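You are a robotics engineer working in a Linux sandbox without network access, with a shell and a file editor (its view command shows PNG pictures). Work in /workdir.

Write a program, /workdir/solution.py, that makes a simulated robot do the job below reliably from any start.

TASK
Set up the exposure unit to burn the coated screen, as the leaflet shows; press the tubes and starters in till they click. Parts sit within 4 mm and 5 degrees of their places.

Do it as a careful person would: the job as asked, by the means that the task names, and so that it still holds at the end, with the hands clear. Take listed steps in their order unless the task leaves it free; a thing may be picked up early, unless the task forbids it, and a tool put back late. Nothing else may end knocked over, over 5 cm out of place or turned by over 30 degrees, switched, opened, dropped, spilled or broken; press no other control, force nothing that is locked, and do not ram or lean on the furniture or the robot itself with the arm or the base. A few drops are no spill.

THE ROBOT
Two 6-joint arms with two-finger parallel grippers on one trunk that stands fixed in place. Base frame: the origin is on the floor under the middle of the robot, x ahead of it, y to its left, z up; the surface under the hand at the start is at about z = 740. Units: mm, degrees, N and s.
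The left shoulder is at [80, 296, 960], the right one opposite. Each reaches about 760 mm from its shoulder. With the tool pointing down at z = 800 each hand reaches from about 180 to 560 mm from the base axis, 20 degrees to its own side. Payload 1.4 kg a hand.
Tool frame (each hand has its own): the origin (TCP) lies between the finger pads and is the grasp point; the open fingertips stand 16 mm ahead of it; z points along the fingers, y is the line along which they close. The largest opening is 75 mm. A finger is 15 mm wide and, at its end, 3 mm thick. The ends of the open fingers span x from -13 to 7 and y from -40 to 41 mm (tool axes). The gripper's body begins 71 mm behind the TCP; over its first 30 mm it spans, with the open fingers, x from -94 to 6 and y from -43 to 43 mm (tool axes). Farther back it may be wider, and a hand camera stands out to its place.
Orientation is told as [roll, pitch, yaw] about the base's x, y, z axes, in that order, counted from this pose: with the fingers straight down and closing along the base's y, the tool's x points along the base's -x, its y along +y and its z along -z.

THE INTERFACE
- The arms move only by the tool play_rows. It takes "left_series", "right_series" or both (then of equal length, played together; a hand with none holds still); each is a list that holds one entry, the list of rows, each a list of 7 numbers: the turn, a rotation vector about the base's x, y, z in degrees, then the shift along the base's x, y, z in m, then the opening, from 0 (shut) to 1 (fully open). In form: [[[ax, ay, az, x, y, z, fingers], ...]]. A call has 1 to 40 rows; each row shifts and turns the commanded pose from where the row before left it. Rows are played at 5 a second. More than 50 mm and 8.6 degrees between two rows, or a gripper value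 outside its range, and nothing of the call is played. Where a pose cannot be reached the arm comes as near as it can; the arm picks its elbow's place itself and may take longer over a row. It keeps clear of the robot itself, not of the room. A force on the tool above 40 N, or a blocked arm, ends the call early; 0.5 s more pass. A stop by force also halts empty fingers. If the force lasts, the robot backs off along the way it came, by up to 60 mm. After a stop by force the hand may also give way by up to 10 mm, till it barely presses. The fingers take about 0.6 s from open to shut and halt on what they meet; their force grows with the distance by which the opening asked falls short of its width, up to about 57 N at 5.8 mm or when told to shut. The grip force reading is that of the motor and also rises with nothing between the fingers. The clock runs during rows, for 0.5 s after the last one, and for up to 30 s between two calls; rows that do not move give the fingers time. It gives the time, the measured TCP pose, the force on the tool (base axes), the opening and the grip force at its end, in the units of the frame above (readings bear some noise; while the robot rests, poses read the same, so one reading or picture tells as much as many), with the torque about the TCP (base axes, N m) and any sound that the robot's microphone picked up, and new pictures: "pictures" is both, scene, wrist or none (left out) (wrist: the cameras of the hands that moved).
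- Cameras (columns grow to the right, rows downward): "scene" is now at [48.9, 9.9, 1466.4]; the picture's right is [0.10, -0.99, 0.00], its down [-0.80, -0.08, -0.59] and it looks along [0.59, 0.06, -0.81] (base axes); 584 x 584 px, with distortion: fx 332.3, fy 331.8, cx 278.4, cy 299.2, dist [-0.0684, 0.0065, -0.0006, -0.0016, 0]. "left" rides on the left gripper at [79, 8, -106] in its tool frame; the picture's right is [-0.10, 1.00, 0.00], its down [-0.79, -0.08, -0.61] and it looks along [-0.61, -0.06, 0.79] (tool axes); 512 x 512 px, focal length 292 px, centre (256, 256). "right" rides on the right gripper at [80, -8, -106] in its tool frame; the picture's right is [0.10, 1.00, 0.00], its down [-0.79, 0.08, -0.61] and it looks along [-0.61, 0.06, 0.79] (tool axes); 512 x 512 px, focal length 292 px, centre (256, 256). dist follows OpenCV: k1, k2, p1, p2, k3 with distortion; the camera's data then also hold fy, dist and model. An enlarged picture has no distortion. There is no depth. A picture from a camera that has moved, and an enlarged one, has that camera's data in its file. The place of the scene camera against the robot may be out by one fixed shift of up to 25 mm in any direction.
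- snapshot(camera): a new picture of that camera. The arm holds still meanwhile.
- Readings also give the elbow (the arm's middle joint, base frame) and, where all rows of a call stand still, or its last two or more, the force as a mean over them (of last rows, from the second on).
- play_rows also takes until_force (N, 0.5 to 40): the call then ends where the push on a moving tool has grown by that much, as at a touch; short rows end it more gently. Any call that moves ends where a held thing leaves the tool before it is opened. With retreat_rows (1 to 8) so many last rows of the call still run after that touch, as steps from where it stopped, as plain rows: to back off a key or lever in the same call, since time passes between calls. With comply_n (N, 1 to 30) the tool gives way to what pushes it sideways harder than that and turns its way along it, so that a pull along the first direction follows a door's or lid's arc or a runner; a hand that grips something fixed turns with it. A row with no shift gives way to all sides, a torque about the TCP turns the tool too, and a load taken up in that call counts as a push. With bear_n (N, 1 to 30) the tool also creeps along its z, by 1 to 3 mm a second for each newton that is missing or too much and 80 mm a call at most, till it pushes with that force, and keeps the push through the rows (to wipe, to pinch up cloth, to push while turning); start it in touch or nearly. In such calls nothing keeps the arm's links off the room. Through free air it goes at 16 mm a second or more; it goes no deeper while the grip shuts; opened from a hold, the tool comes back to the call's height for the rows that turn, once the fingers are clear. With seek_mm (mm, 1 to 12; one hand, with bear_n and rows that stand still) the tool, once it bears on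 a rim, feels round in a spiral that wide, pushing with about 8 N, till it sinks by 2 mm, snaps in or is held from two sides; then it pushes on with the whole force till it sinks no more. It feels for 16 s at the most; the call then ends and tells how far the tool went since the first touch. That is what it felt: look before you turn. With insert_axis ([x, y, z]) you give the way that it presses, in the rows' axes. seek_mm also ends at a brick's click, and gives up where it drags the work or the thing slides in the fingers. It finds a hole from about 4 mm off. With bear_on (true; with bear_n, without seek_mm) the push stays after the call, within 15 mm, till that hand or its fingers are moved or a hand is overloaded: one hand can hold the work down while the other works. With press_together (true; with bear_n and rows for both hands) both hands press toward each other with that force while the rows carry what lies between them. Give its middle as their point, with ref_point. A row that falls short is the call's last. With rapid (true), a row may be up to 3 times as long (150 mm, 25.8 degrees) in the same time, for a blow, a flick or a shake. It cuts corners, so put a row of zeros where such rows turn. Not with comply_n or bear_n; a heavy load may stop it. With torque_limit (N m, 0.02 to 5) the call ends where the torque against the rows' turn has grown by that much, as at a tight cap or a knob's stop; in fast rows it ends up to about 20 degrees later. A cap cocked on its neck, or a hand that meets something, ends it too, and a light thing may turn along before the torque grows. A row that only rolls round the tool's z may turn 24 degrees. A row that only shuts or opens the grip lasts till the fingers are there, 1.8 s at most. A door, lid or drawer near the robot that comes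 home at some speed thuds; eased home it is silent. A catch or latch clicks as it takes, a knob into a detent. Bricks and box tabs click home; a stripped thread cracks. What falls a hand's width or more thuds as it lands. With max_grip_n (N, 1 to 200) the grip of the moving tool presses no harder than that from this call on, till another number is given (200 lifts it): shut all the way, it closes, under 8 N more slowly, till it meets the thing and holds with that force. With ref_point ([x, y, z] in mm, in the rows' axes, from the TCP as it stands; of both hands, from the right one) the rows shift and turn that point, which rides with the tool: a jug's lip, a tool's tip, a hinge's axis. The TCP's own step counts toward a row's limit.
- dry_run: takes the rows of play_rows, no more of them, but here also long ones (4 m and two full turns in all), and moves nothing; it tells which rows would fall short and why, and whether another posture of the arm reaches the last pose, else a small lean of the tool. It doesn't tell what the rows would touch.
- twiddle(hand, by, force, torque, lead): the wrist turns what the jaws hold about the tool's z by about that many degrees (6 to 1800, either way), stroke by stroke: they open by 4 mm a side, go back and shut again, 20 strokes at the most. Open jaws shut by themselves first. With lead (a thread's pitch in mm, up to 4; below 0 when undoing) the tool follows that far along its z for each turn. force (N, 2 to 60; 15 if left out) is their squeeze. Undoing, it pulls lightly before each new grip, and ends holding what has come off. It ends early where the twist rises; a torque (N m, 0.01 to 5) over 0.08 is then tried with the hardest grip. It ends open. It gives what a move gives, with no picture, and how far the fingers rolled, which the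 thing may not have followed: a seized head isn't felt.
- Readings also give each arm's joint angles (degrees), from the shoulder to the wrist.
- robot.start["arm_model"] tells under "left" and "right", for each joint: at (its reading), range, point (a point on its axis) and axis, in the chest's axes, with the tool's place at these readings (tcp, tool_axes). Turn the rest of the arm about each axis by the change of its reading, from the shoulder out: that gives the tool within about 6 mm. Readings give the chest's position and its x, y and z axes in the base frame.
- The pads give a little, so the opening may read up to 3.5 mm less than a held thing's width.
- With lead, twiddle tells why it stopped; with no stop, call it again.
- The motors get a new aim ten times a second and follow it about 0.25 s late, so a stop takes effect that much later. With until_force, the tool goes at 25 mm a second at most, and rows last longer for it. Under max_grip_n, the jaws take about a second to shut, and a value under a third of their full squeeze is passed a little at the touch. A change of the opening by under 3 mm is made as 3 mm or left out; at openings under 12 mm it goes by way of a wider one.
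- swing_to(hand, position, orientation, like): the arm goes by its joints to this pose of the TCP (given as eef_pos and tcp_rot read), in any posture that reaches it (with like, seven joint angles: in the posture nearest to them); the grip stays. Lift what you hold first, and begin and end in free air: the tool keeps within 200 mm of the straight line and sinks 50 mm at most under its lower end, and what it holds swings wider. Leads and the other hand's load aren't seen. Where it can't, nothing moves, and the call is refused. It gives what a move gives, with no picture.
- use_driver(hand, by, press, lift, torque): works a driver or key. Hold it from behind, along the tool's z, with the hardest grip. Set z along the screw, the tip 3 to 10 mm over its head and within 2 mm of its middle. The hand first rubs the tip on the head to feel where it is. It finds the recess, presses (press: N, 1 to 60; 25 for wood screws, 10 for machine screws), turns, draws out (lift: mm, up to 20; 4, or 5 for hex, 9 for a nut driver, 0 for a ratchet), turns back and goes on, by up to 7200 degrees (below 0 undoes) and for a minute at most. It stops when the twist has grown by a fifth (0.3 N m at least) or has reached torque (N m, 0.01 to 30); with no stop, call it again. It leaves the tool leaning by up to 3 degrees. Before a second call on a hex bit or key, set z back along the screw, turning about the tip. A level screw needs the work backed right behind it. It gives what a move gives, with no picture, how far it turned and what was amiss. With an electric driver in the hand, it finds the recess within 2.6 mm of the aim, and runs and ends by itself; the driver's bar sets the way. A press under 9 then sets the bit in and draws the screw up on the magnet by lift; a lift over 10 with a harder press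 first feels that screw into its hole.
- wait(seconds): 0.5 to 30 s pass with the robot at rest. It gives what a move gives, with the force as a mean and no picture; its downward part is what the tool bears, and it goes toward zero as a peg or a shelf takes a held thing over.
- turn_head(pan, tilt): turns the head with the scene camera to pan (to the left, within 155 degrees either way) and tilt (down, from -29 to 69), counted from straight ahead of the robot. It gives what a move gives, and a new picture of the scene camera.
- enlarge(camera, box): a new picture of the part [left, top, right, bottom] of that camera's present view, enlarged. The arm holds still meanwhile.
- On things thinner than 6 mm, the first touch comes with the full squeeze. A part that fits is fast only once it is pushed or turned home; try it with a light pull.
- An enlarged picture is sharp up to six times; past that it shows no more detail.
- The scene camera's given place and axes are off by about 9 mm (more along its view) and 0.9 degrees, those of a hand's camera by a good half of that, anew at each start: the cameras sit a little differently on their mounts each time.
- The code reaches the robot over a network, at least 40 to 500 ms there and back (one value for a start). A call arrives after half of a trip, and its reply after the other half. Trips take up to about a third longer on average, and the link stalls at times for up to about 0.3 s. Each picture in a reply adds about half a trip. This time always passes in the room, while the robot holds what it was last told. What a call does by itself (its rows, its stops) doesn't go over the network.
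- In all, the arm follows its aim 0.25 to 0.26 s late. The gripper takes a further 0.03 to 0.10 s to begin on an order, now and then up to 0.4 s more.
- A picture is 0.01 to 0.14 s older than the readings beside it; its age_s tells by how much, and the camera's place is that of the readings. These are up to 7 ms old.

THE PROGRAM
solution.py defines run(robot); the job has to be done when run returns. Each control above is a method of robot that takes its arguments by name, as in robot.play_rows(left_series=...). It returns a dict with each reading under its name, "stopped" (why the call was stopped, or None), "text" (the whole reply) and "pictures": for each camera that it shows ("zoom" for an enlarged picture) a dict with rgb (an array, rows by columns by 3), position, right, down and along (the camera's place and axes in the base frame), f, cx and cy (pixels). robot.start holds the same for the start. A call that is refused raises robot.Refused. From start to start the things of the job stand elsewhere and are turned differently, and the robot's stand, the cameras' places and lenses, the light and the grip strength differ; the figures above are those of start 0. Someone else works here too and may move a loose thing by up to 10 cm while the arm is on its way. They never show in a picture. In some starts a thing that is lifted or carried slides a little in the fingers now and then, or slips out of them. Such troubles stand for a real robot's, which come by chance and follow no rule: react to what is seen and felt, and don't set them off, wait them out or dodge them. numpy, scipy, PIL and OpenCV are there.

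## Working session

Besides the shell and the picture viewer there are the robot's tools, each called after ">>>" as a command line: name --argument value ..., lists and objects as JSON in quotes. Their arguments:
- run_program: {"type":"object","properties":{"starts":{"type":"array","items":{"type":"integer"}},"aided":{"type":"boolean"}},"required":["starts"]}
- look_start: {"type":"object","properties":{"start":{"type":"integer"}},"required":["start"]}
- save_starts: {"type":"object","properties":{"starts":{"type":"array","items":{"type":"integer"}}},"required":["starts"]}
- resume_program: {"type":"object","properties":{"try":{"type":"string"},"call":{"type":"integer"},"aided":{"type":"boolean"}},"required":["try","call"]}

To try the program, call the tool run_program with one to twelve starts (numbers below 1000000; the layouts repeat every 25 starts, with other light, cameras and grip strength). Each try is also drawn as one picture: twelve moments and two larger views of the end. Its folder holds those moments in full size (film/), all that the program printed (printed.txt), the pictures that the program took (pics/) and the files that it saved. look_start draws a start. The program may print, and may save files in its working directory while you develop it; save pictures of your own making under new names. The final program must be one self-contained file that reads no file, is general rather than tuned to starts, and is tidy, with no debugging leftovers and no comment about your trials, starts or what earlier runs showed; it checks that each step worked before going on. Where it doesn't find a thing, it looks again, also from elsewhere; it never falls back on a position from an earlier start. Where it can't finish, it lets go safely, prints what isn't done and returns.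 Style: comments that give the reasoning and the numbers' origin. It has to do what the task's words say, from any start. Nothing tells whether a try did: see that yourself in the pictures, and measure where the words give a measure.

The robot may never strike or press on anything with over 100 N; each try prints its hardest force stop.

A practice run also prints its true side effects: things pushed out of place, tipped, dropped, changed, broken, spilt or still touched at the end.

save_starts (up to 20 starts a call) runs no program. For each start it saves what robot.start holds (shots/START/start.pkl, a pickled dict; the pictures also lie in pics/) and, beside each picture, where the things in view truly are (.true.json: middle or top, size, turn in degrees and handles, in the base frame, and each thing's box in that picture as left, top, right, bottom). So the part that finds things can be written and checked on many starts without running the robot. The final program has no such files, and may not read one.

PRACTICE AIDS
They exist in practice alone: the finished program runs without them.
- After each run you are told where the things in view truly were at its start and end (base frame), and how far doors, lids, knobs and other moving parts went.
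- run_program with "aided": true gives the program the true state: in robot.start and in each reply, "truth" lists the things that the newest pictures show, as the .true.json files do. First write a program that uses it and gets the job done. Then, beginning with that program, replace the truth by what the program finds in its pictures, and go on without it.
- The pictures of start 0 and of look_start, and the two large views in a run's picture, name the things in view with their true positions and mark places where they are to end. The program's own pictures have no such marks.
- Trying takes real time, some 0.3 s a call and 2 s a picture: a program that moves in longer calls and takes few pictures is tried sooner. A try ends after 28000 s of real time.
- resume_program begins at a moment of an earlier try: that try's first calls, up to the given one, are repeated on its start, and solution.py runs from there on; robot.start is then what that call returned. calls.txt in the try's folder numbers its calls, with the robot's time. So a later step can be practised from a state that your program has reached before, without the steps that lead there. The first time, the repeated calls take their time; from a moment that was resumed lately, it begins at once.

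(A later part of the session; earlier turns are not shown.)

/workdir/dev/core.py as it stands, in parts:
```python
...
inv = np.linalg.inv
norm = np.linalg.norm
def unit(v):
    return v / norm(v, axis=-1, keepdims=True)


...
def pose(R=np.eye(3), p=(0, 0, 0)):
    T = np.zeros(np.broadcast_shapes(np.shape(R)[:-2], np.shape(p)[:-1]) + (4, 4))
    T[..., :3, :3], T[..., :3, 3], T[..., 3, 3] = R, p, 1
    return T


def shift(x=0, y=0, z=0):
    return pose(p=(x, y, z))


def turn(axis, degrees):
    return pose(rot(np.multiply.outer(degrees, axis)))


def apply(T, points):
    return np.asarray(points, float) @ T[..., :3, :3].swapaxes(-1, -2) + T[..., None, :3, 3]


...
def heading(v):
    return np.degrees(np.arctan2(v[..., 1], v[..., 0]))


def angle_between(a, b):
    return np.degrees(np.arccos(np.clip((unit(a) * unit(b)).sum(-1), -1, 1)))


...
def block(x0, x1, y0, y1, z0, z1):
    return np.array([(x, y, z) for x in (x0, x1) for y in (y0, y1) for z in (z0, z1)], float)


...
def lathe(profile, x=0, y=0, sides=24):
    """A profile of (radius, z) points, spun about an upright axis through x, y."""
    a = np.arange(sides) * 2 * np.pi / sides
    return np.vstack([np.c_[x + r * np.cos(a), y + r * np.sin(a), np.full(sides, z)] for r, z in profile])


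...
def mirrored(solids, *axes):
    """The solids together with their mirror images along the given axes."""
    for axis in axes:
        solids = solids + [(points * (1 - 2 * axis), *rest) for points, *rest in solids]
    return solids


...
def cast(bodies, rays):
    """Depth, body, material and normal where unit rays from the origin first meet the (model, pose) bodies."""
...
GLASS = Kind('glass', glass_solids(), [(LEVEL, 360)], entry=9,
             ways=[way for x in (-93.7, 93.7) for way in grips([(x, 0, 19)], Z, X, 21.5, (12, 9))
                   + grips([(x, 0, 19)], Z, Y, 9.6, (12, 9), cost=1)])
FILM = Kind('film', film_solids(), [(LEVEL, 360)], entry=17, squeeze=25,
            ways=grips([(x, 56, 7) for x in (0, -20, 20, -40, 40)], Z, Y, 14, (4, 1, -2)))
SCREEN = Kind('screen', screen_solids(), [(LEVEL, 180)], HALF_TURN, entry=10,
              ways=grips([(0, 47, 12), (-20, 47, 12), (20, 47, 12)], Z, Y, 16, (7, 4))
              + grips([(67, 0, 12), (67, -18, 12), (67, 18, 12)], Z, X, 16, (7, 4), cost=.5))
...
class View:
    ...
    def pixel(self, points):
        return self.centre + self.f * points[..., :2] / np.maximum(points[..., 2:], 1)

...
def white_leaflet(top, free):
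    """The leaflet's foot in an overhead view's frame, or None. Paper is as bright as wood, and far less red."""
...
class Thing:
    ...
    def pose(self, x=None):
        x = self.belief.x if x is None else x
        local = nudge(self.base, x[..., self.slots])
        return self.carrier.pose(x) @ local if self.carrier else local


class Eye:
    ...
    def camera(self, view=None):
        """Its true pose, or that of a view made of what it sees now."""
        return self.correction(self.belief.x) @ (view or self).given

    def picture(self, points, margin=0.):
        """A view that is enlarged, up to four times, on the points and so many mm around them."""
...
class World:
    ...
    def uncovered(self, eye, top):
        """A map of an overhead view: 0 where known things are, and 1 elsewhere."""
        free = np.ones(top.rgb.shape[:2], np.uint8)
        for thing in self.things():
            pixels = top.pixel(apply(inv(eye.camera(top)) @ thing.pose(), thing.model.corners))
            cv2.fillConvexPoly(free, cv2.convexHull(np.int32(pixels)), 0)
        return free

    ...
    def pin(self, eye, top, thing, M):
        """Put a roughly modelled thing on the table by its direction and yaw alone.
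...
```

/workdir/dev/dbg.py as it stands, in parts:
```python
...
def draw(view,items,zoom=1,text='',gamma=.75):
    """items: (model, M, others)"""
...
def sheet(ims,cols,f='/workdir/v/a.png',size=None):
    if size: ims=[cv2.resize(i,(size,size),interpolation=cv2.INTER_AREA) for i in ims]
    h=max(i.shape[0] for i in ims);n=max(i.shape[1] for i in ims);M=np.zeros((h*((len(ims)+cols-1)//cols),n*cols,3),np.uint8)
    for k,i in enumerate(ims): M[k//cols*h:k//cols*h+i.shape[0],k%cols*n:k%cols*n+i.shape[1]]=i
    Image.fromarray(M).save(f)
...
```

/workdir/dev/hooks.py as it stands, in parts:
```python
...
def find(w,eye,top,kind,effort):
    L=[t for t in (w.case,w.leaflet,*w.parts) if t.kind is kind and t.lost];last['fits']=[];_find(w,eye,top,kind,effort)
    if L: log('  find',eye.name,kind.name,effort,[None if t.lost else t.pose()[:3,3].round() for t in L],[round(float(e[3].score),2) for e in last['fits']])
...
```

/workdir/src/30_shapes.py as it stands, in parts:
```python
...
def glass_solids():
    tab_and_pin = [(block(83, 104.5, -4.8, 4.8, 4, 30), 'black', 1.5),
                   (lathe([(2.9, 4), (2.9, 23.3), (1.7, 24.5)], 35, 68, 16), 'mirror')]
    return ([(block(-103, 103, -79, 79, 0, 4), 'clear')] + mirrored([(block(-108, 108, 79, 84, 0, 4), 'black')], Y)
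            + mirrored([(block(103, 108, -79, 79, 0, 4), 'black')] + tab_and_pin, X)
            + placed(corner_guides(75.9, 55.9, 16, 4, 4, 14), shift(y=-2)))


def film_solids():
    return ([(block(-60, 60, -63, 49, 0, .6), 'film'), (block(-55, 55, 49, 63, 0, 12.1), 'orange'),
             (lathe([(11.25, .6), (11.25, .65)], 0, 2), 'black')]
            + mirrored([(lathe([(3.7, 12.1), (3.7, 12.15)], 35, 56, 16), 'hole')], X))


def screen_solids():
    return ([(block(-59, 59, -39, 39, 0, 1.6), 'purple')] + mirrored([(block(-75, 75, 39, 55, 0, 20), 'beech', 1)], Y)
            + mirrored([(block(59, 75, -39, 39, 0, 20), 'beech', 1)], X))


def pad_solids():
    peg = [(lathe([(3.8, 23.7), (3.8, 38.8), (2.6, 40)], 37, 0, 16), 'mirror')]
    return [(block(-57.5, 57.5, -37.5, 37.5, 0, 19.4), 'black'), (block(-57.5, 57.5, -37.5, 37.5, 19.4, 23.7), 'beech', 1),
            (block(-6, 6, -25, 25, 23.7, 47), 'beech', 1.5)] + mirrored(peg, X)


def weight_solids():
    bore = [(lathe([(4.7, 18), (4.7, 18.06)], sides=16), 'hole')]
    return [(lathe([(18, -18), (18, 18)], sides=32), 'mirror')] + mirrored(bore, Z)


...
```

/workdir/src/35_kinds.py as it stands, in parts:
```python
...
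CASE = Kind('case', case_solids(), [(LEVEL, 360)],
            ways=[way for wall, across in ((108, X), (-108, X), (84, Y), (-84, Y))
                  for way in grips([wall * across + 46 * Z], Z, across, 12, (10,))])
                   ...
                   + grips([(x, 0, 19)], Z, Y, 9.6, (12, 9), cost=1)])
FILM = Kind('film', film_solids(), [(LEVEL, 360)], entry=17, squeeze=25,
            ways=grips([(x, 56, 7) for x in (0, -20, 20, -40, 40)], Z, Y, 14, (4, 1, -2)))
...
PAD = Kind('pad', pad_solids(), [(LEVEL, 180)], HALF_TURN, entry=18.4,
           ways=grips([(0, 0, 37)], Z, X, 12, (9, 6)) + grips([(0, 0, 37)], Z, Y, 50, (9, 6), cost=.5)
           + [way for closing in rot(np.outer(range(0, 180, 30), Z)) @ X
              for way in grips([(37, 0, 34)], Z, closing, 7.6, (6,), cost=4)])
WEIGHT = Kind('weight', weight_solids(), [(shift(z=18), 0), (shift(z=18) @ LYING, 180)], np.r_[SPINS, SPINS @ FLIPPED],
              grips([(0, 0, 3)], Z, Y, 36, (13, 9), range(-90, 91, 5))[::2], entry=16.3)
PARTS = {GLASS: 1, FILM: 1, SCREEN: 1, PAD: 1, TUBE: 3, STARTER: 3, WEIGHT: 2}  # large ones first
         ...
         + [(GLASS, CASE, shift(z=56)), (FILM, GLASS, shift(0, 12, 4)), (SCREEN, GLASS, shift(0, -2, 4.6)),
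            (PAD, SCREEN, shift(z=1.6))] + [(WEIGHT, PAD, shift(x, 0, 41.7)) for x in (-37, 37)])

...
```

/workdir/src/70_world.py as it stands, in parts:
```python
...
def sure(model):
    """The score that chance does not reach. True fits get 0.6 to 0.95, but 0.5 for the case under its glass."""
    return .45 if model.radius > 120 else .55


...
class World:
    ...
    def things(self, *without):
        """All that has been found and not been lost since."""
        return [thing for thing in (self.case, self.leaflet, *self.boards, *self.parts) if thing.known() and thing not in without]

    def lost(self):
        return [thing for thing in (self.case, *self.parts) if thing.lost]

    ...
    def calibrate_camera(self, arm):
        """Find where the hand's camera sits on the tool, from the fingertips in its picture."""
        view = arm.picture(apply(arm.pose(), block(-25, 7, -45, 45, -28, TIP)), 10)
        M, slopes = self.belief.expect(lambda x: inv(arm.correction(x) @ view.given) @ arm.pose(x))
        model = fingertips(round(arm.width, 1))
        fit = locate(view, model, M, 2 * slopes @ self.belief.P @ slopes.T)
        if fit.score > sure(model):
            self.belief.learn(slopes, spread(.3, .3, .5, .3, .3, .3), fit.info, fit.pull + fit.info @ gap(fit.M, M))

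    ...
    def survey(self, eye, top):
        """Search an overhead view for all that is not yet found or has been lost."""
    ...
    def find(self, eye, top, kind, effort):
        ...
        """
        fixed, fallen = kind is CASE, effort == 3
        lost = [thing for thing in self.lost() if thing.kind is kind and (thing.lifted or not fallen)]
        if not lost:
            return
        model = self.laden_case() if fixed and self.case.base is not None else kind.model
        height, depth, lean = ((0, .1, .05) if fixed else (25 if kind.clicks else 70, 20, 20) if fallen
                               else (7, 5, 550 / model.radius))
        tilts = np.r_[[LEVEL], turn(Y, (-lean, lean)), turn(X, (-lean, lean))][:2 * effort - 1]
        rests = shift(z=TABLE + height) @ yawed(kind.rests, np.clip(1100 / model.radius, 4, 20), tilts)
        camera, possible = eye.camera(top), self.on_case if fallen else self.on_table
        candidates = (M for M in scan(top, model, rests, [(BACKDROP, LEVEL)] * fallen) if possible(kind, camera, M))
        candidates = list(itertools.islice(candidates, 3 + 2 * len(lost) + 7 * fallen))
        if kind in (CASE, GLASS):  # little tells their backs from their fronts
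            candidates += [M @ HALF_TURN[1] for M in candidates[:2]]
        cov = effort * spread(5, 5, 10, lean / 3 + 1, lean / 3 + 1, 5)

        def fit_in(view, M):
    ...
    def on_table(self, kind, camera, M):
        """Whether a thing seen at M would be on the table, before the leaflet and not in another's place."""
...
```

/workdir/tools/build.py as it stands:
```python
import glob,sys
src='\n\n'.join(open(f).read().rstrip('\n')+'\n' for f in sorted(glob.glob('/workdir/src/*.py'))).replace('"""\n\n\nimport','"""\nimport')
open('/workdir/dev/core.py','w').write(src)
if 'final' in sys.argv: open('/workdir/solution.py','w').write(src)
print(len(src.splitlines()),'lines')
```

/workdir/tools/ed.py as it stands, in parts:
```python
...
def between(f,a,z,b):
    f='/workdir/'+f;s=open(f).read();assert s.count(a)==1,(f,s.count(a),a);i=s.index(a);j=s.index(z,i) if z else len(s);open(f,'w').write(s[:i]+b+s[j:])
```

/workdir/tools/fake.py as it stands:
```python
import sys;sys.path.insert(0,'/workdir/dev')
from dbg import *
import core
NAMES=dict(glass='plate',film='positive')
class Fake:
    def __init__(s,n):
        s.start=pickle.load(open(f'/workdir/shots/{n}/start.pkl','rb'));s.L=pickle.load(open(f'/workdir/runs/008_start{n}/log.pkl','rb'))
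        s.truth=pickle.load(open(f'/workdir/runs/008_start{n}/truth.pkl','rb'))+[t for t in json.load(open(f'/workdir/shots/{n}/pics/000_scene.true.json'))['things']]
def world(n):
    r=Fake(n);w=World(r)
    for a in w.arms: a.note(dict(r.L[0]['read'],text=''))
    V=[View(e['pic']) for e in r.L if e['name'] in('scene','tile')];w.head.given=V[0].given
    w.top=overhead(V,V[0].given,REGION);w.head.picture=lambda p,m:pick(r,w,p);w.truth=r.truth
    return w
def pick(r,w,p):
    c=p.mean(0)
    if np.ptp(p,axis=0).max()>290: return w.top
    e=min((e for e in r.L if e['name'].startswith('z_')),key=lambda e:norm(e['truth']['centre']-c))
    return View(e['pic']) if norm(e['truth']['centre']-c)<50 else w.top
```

```bash
cd /workdir && cat > /tmp/e.py <<'E'
import sys;sys.path.insert(0,"/workdir/tools");from ed import *
f='src/30_shapes.py'
sub(f,"block(83, 104.5, -4.8, 4.8, 4, 30)","block(83, 104.5, -4.8, 4.8, 4, 29.6)")
sub(f,"[(2.9, 4), (2.9, 23.3), (1.7, 24.5)]","[(3, 4), (3, 18.5), (1.5, 20)]")
sub(f,"block(-55, 55, 49, 63, 0, 12.1)","block(-55, 55, 49, 63, 0, 12.6)")
sub(f,"[(3.7, 12.1), (3.7, 12.15)]","[(3.7, 12.6), (3.7, 12.65)]")
sub(f,"block(-59, 59, -39, 39, 0, 1.6)","block(-59, 59, -39, 39, 0, 1.4)")
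between(f,"    peg = [(lathe([(3.8","def weight_solids",'''    foam = np.r_[block(-55.7, 55.7, -35.7, 35.7, 0, 0), block(-57.5, 57.5, -37.5, 37.5, 2, 20.3)]
    peg = [(lathe([(4, 24.8), (4, 37.5), (2.5, 39)], 37, 0, 16), 'mirror')]
    return [(foam, 'black'), (block(-57.5, 57.5, -37.5, 37.5, 20.3, 24.8), 'beech', .4),
            (block(-6, 6, -24.8, 24.8, 24.8, 46.8), 'beech', 1.6)] + mirrored(peg, X)


''')
f='src/35_kinds.py'
sub(f,"entry=17,","entry=16,");sub(f,"entry=16.3","entry=14.2");sub(f,"shift(x, 0, 41.7)","shift(x, 0, 42.8)");sub(f,"closing, 7.6,","closing, 8,")
E
python /tmp/e.py; python tools/build.py; cat > /tmp/t.py <<'E'
import sys;sys.path.insert(0,'/workdir/tools')
from fake import *
_loc=core.locate;F=[]
def loc(*a): f=_loc(*a);F.append(f);return f
core.locate=loc
ims=[]
for n in (0,1,2,3,4,5,7,8,11,12,13,14):
    w=world(n);w.find(w.head,w.top,CASE,1);w.pin(w.head,w.top,w.leaflet,white_leaflet(w.top,w.uncovered(w.head,w.top)))
    T=[t for t in w.truth if 'pad' in t['name']][0];pad=[t for t in w.parts if t.kind is PAD][0]
    for e in (1,2):
        F.clear();w.find(w.head,w.top,PAD,e)
        if F: print(n,e,'tilt',T.get('tilt'),np.round([f.score for f in F],2),None if pad.lost else (pad.pose()[:2,3]-T['centre'][:2]).round())
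    v=w.head.picture(np.array([T['centre']]),0)
    if pad.lost: ims.append((255*(v.rgb/255.)**.75).astype(np.uint8))
    else: ims.append(draw(v,[(PAD.model,inv(w.head.camera(v))@pad.pose(),[])]))
sheet(ims,6,size=250)
E
python /tmp/t.py; grep "find.*pad" runs/037_start28/log.txt | head -12 | cut -c1-150
```

```text
1886 lines
0 1 tilt 7 [0.56 0.6  0.61 0.3  0.22 0.62] [-123.  642.]
1 1 tilt 0 [0.83 0.6  0.58 0.53 0.39 0.87] [ 0. 21.]
2 1 tilt 6 [0.81 0.58 0.37 0.62 0.57 0.81] [-10. -18.]
3 1 tilt 9 [0.55 0.21 0.32 0.22 0.37 0.55] None
3 2 tilt 9 [0.53 0.55 0.38 0.3  0.28 0.55] [-88. 780.]
4 1 tilt 0 [0.64 0.4  0.42 0.27 0.31 0.82] [23. 14.]
5 1 tilt 0 [0.57 0.84 0.62 0.24 0.44 0.83] [13.  9.]
7 1 tilt 0 [0.59 0.56 0.58 0.23 0.43 0.75] [ -9. -21.]
8 1 tilt 0 [0.79 0.57 0.58 0.51 0.58 0.84] [ -7. -13.]
11 1 tilt 0 [0.89 0.59 0.59 0.87 0.59 0.81] [-7. -3.]
12 1 tilt 7 [0.68 0.55 0.52 0.3  0.38 0.81] [-10.   7.]
13 1 tilt 7 [0.55 0.49 0.51 0.38 0.29 0.63] [ 9. 11.]
14 1 tilt 0 [0.78 0.55 0.49 0.5  0.32 0.71] [9. 2.]
  find scene pad 1 [None] [0.25, 0.2, 0.22, 0.4, 0.26, 0.52]
  find scene pad 2 [None] [0.26, 0.24, 0.25, 0.29, 0.23]
  find scene pad 3 [None] []
  find scene pad 1 [None] [0.37, 0.27, 0.39, 0.23, 0.21]
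  find scene pad 2 [None] [0.33, 0.28, 0.36, 0.36, 0.17]
  find scene pad 3 [None] []
  find scene pad 1 [None] [0.4, 0.26, 0.35, 0.39, 0.22]
  find scene pad 2 [None] [0.25, 0.39, 0.28, 0.35, 0.42, 0.39]
  find scene pad 3 [None] []
  find right pad 1 [None] []
  find right pad 2 [None] []
  find right pad 3 [None] []
```

View /workdir/v/a.png

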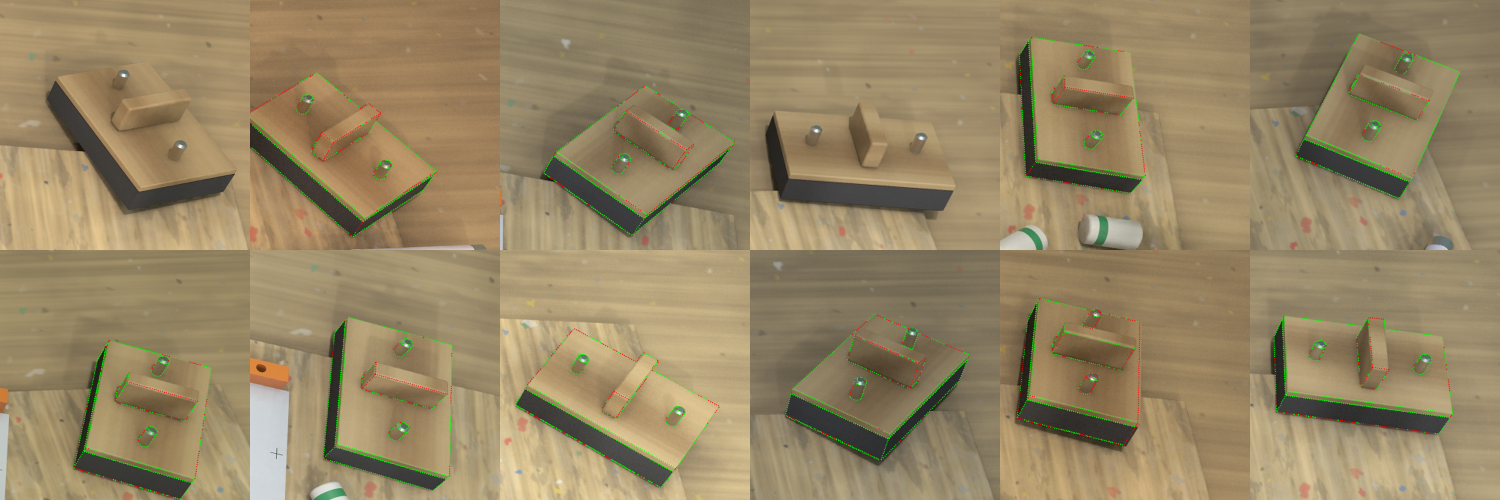

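```bash
cd /workdir && cat > /tmp/e.py <<'E'
import sys;sys.path.insert(0,"/workdir/tools");from ed import *
f='src/70_world.py'
sub(f,"""turn(X, (-lean, lean))][:2 * effort - 1]
""","""turn(X, (-lean, lean))][:(1, 5 - 2 * kind.round, 5)[effort - 1]]
""")
sub(f,"            if fit.score > sure(model):\n                thing = lost.pop()","            if fit.score > (.72 if effort == 1 else sure(model)):  # a poorer fit may be that of a thing that leans\n                thing = lost.pop()")
E
python /tmp/e.py; python tools/build.py; cat > tools/find3.py <<'E'
import sys;sys.path.insert(0,'/workdir/tools')
from fake import *
_loc=core.locate;F=[]
def loc(*a): f=_loc(*a);F.append(f);return f
core.locate=loc
_learn=World.learn;R=[]
def learn(w,eye,view,th,fit): R.append((th,fit.score,E[0]));return _learn(w,eye,view,th,fit)
World.learn=learn
_find=World.find;E=[0]
def find(w,eye,top,kind,e): E[0]=e;_find(w,eye,top,kind,e)
World.find=find
for n in map(int,sys.argv[1:]):
    w=world(n);R.clear();t0=time.time();w.survey(w.head,w.top);o=[]
    for th,sc,e in R:
        name=NAMES.get(th.kind.name,th.kind.name);P=th.pose()
        T=min((t for t in w.truth if t['name'].endswith(name)),key=lambda t:norm(P[:2,3]-t['centre'][:2]));d=norm(P[:2,3]-T['centre'][:2])
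        tilt=angle_between(P[:3,2],Z)
        if e>1 or sc<.78 or d>35 or (not th.kind.round and abs(tilt-T['tilt'])>3): o.append('%s e%d %.2f d%.0f tilt %.0f/%d'%(th.kind.name,e,sc,d,tilt,T['tilt']))
    print(n,'%.0fs'%(time.time()-t0),'LOST',[t.kind.name for t in w.lost()],' | '.join(o),flush=True)
E
(python tools/find3.py 0 1 2 3 4 5 > /tmp/o1.txt &); python tools/find3.py 7 8 11 12 13 14; sleep 5; cat /tmp/o1.txt
```

```text
1886 lines
7 21s LOST [] case e1 0.77 d19 tilt 0/0 | pad e1 0.76 d20 tilt 0/0 | starter e2 0.86 d18 tilt 120/119
8 18s LOST [] 
11 19s LOST [] 
12 18s LOST [] 
13 27s LOST [] screen e2 0.88 d22 tilt 0/0 | pad e2 0.77 d18 tilt 8/7 | starter e1 0.74 d13 tilt 91/90 | weight e1 0.76 d17 tilt 90/90 | weight e2 0.90 d20 tilt 0/0
14 23s LOST [] pad e2 0.71 d8 tilt 0/0
0 18s LOST [] 
1 19s LOST [] 
2 18s LOST [] 
3 22s LOST ['pad'] 
4 18s LOST [] 
5 21s LOST [] 
```

```bash
cd /workdir && cat > /tmp/t.py <<'E'
import sys;sys.path.insert(0,'/workdir/tools')
from fake import *
w=world(3)
w.find(w.head,w.top,CASE,1);w.pin(w.head,w.top,w.leaflet,white_leaflet(w.top,w.uncovered(w.head,w.top)))
for k in (GLASS,FILM,SCREEN): w.find(w.head,w.top,k,1)
_loc=core.locate;F=[]
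def loc(v,m,M,*a): f=_loc(v,m,M,*a);F.append((v,M,f));return f
core.locate=loc
T=[t for t in w.truth if 'pad' in t['name']][0];print(T)
ims=[]
for e in (1,2):
    F.clear();w.find(w.head,w.top,PAD,e)
    for v,M,f in F:
        C=w.head.camera(v);print(e,v is w.top,round(f.score,2),(C@M)[:3,3].round(),(C@M)[:3,2].round(2),'->',(C@f.M)[:3,3].round(),(C@f.M)[:3,2].round(2),heading((C@f.M)[:3,0]).round())
        if norm((C@f.M)[:2,3]-T['centre'][:2])<60:
            im=draw(v,[(PAD.model,f.M,[])],zoom=3 if v is w.top else 1)
            if v is w.top: u=(v.pixel(f.M[:3,3])*3).astype(int);im=im[max(u[1]-300,0):u[1]+212,u[0]-220:u[0]+292]
            ims.append(im)
sheet(ims[:6],3)
E
python /tmp/t.py
```

```text
{'name': 'pressure pad', 'centre': [714.0, -438.0, 770.0], 'size': [115.0, 75.0, 47.0], 'yaw': -96.0, 'tilt': 9, 'foot_top_z': [740.0, 800.0]}
1 True 0.13 [ 576. -168.  753.] [-0.    0.01  1.  ] -> [ 576. -168.  751.] [0.01 0.01 1.  ] 3.0
1 True 0.21 [ 245. -591.  758.] [-0.    0.01  1.  ] -> [ 250. -592.  766.] [0.01 0.01 1.  ] 106.0
1 True 0.31 [ 588. -207.  753.] [-0.    0.01  1.  ] -> [ 589. -206.  757.] [0.02 0.02 1.  ] 26.0
1 True 0.27 [ 471. -667.  759.] [-0.    0.01  1.  ] -> [ 473. -666.  760.] [0.03 0.02 1.  ] -1.0
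1 True 0.3 [ 580. -231.  754.] [-0.    0.01  1.  ] -> [ 581. -232.  756.] [ 0.02 -0.    1.  ] 117.0
2 True 0.28 [ 576. -168.  753.] [-0.    0.01  1.  ] -> [ 575. -171.  753.] [0.01 0.01 1.  ] 5.0
2 True 0.37 [ 483. -659.  759.] [-0.   -0.12  0.99] -> [ 479. -659.  754.] [ 0.08 -0.18  0.98] -3.0
2 True 0.26 [ 245. -591.  758.] [-0.    0.01  1.  ] -> [ 250. -592.  769.] [-0.01  0.04  1.  ] 106.0
2 True 0.21 [ 510. -195.  753.] [-0.13  0.01  0.99] -> [ 508. -195.  750.] [-0.15  0.02  0.99] 89.0
2 True 0.18 [ 619. -183.  753.] [-0.03  0.14  0.99] -> [ 621. -185.  761.] [-0.04  0.15  0.99] 103.0Traceback (most recent call last):
  File "/tmp/t.py", line 19, in <module>
    sheet(ims[:6],3)
    ~~~~~^^^^^^^^^^^
  File "/workdir/dev/dbg.py", line 18, in sheet
    h=max(i.shape[0] for i in ims);n=max(i.shape[1] for i in ims);M=np.zeros((h*((len(ims)+cols-1)//cols),n*cols,3),np.uint8)
ValueError: max() iterable argument is empty
```

View /workdir/v/a.png

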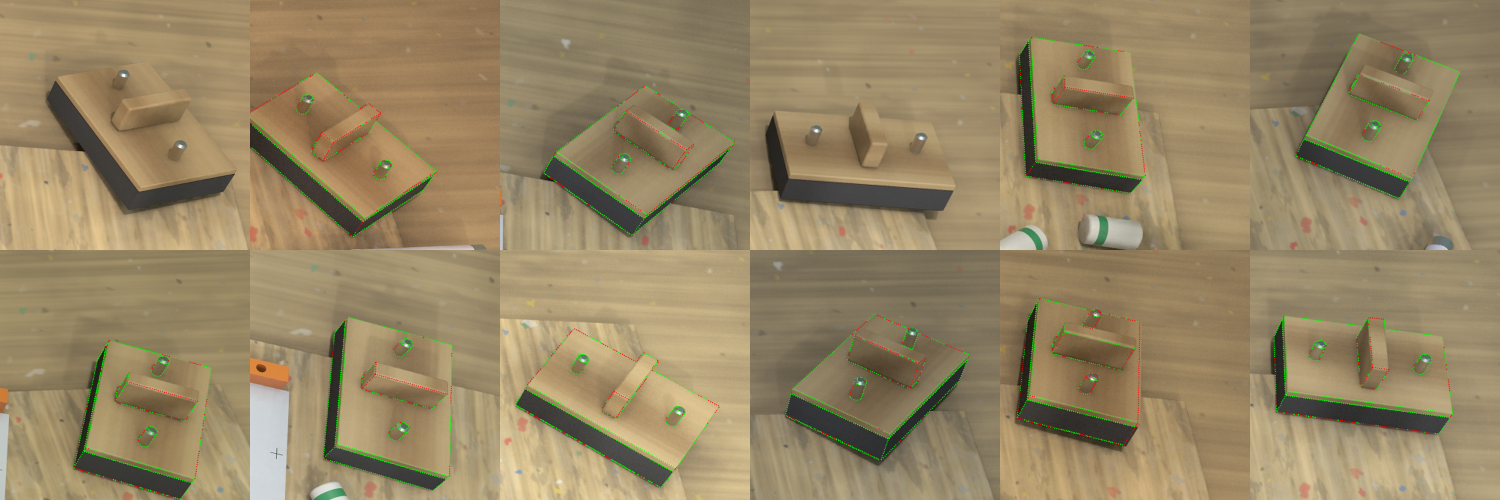

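```bash
cd /workdir && cat > /tmp/e.py <<'E'
import sys;sys.path.insert(0,"/workdir/tools");from ed import *
f='src/70_world.py'
between(f,"    def on_table(self","    def on_case",'''    def on_table(self, kind, camera, M):
        """Whether a thing seen at M would be on the table, not in another's place and not on the leaflet."""
        T = camera @ M
        for other in self.things(self.leaflet, *self.boards):
            local = apply(inv(other.pose()) @ T, kind.core)
            if ((local > other.model.corners.min(0) - 10 * Z) & (local < other.model.corners.max(0))).all(1).any():
                return False
        rays = unit(apply(inv(camera), T[:3, 3] + block(-20, 20, -20, 20, 0, 0)))  # even its rim passes for a tube
        paper = [] if self.leaflet.lost else [(self.leaflet.model, inv(camera) @ self.leaflet.pose())]
        return T[0, 3] > self.edge - 10 and np.isinf(cast(paper, rays)[0]).all()

''')
E
python /tmp/e.py; python tools/build.py; (python tools/find3.py 0 1 2 3 4 5 > /tmp/o1.txt &); python tools/find3.py 7 8 11 12 13 14; sleep 8; cat /tmp/o1.txt
```

```text
1885 lines
7 25s LOST [] case e1 0.77 d19 tilt 0/0 | pad e1 0.76 d20 tilt 0/0 | starter e2 0.86 d18 tilt 120/119
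8 20s LOST [] 
11 20s LOST [] 
12 23s LOST [] 
13 28s LOST [] screen e2 0.88 d22 tilt 0/0 | pad e2 0.77 d18 tilt 8/7 | starter e1 0.74 d13 tilt 91/90 | weight e1 0.76 d17 tilt 90/90 | weight e2 0.90 d20 tilt 0/0
14 22s LOST [] pad e2 0.71 d8 tilt 0/0
0 21s LOST [] 
1 19s LOST [] 
2 19s LOST [] 
3 21s LOST [] pad e1 0.77 d18 tilt 9/9
4 21s LOST [] 
5 21s LOST [] 
```

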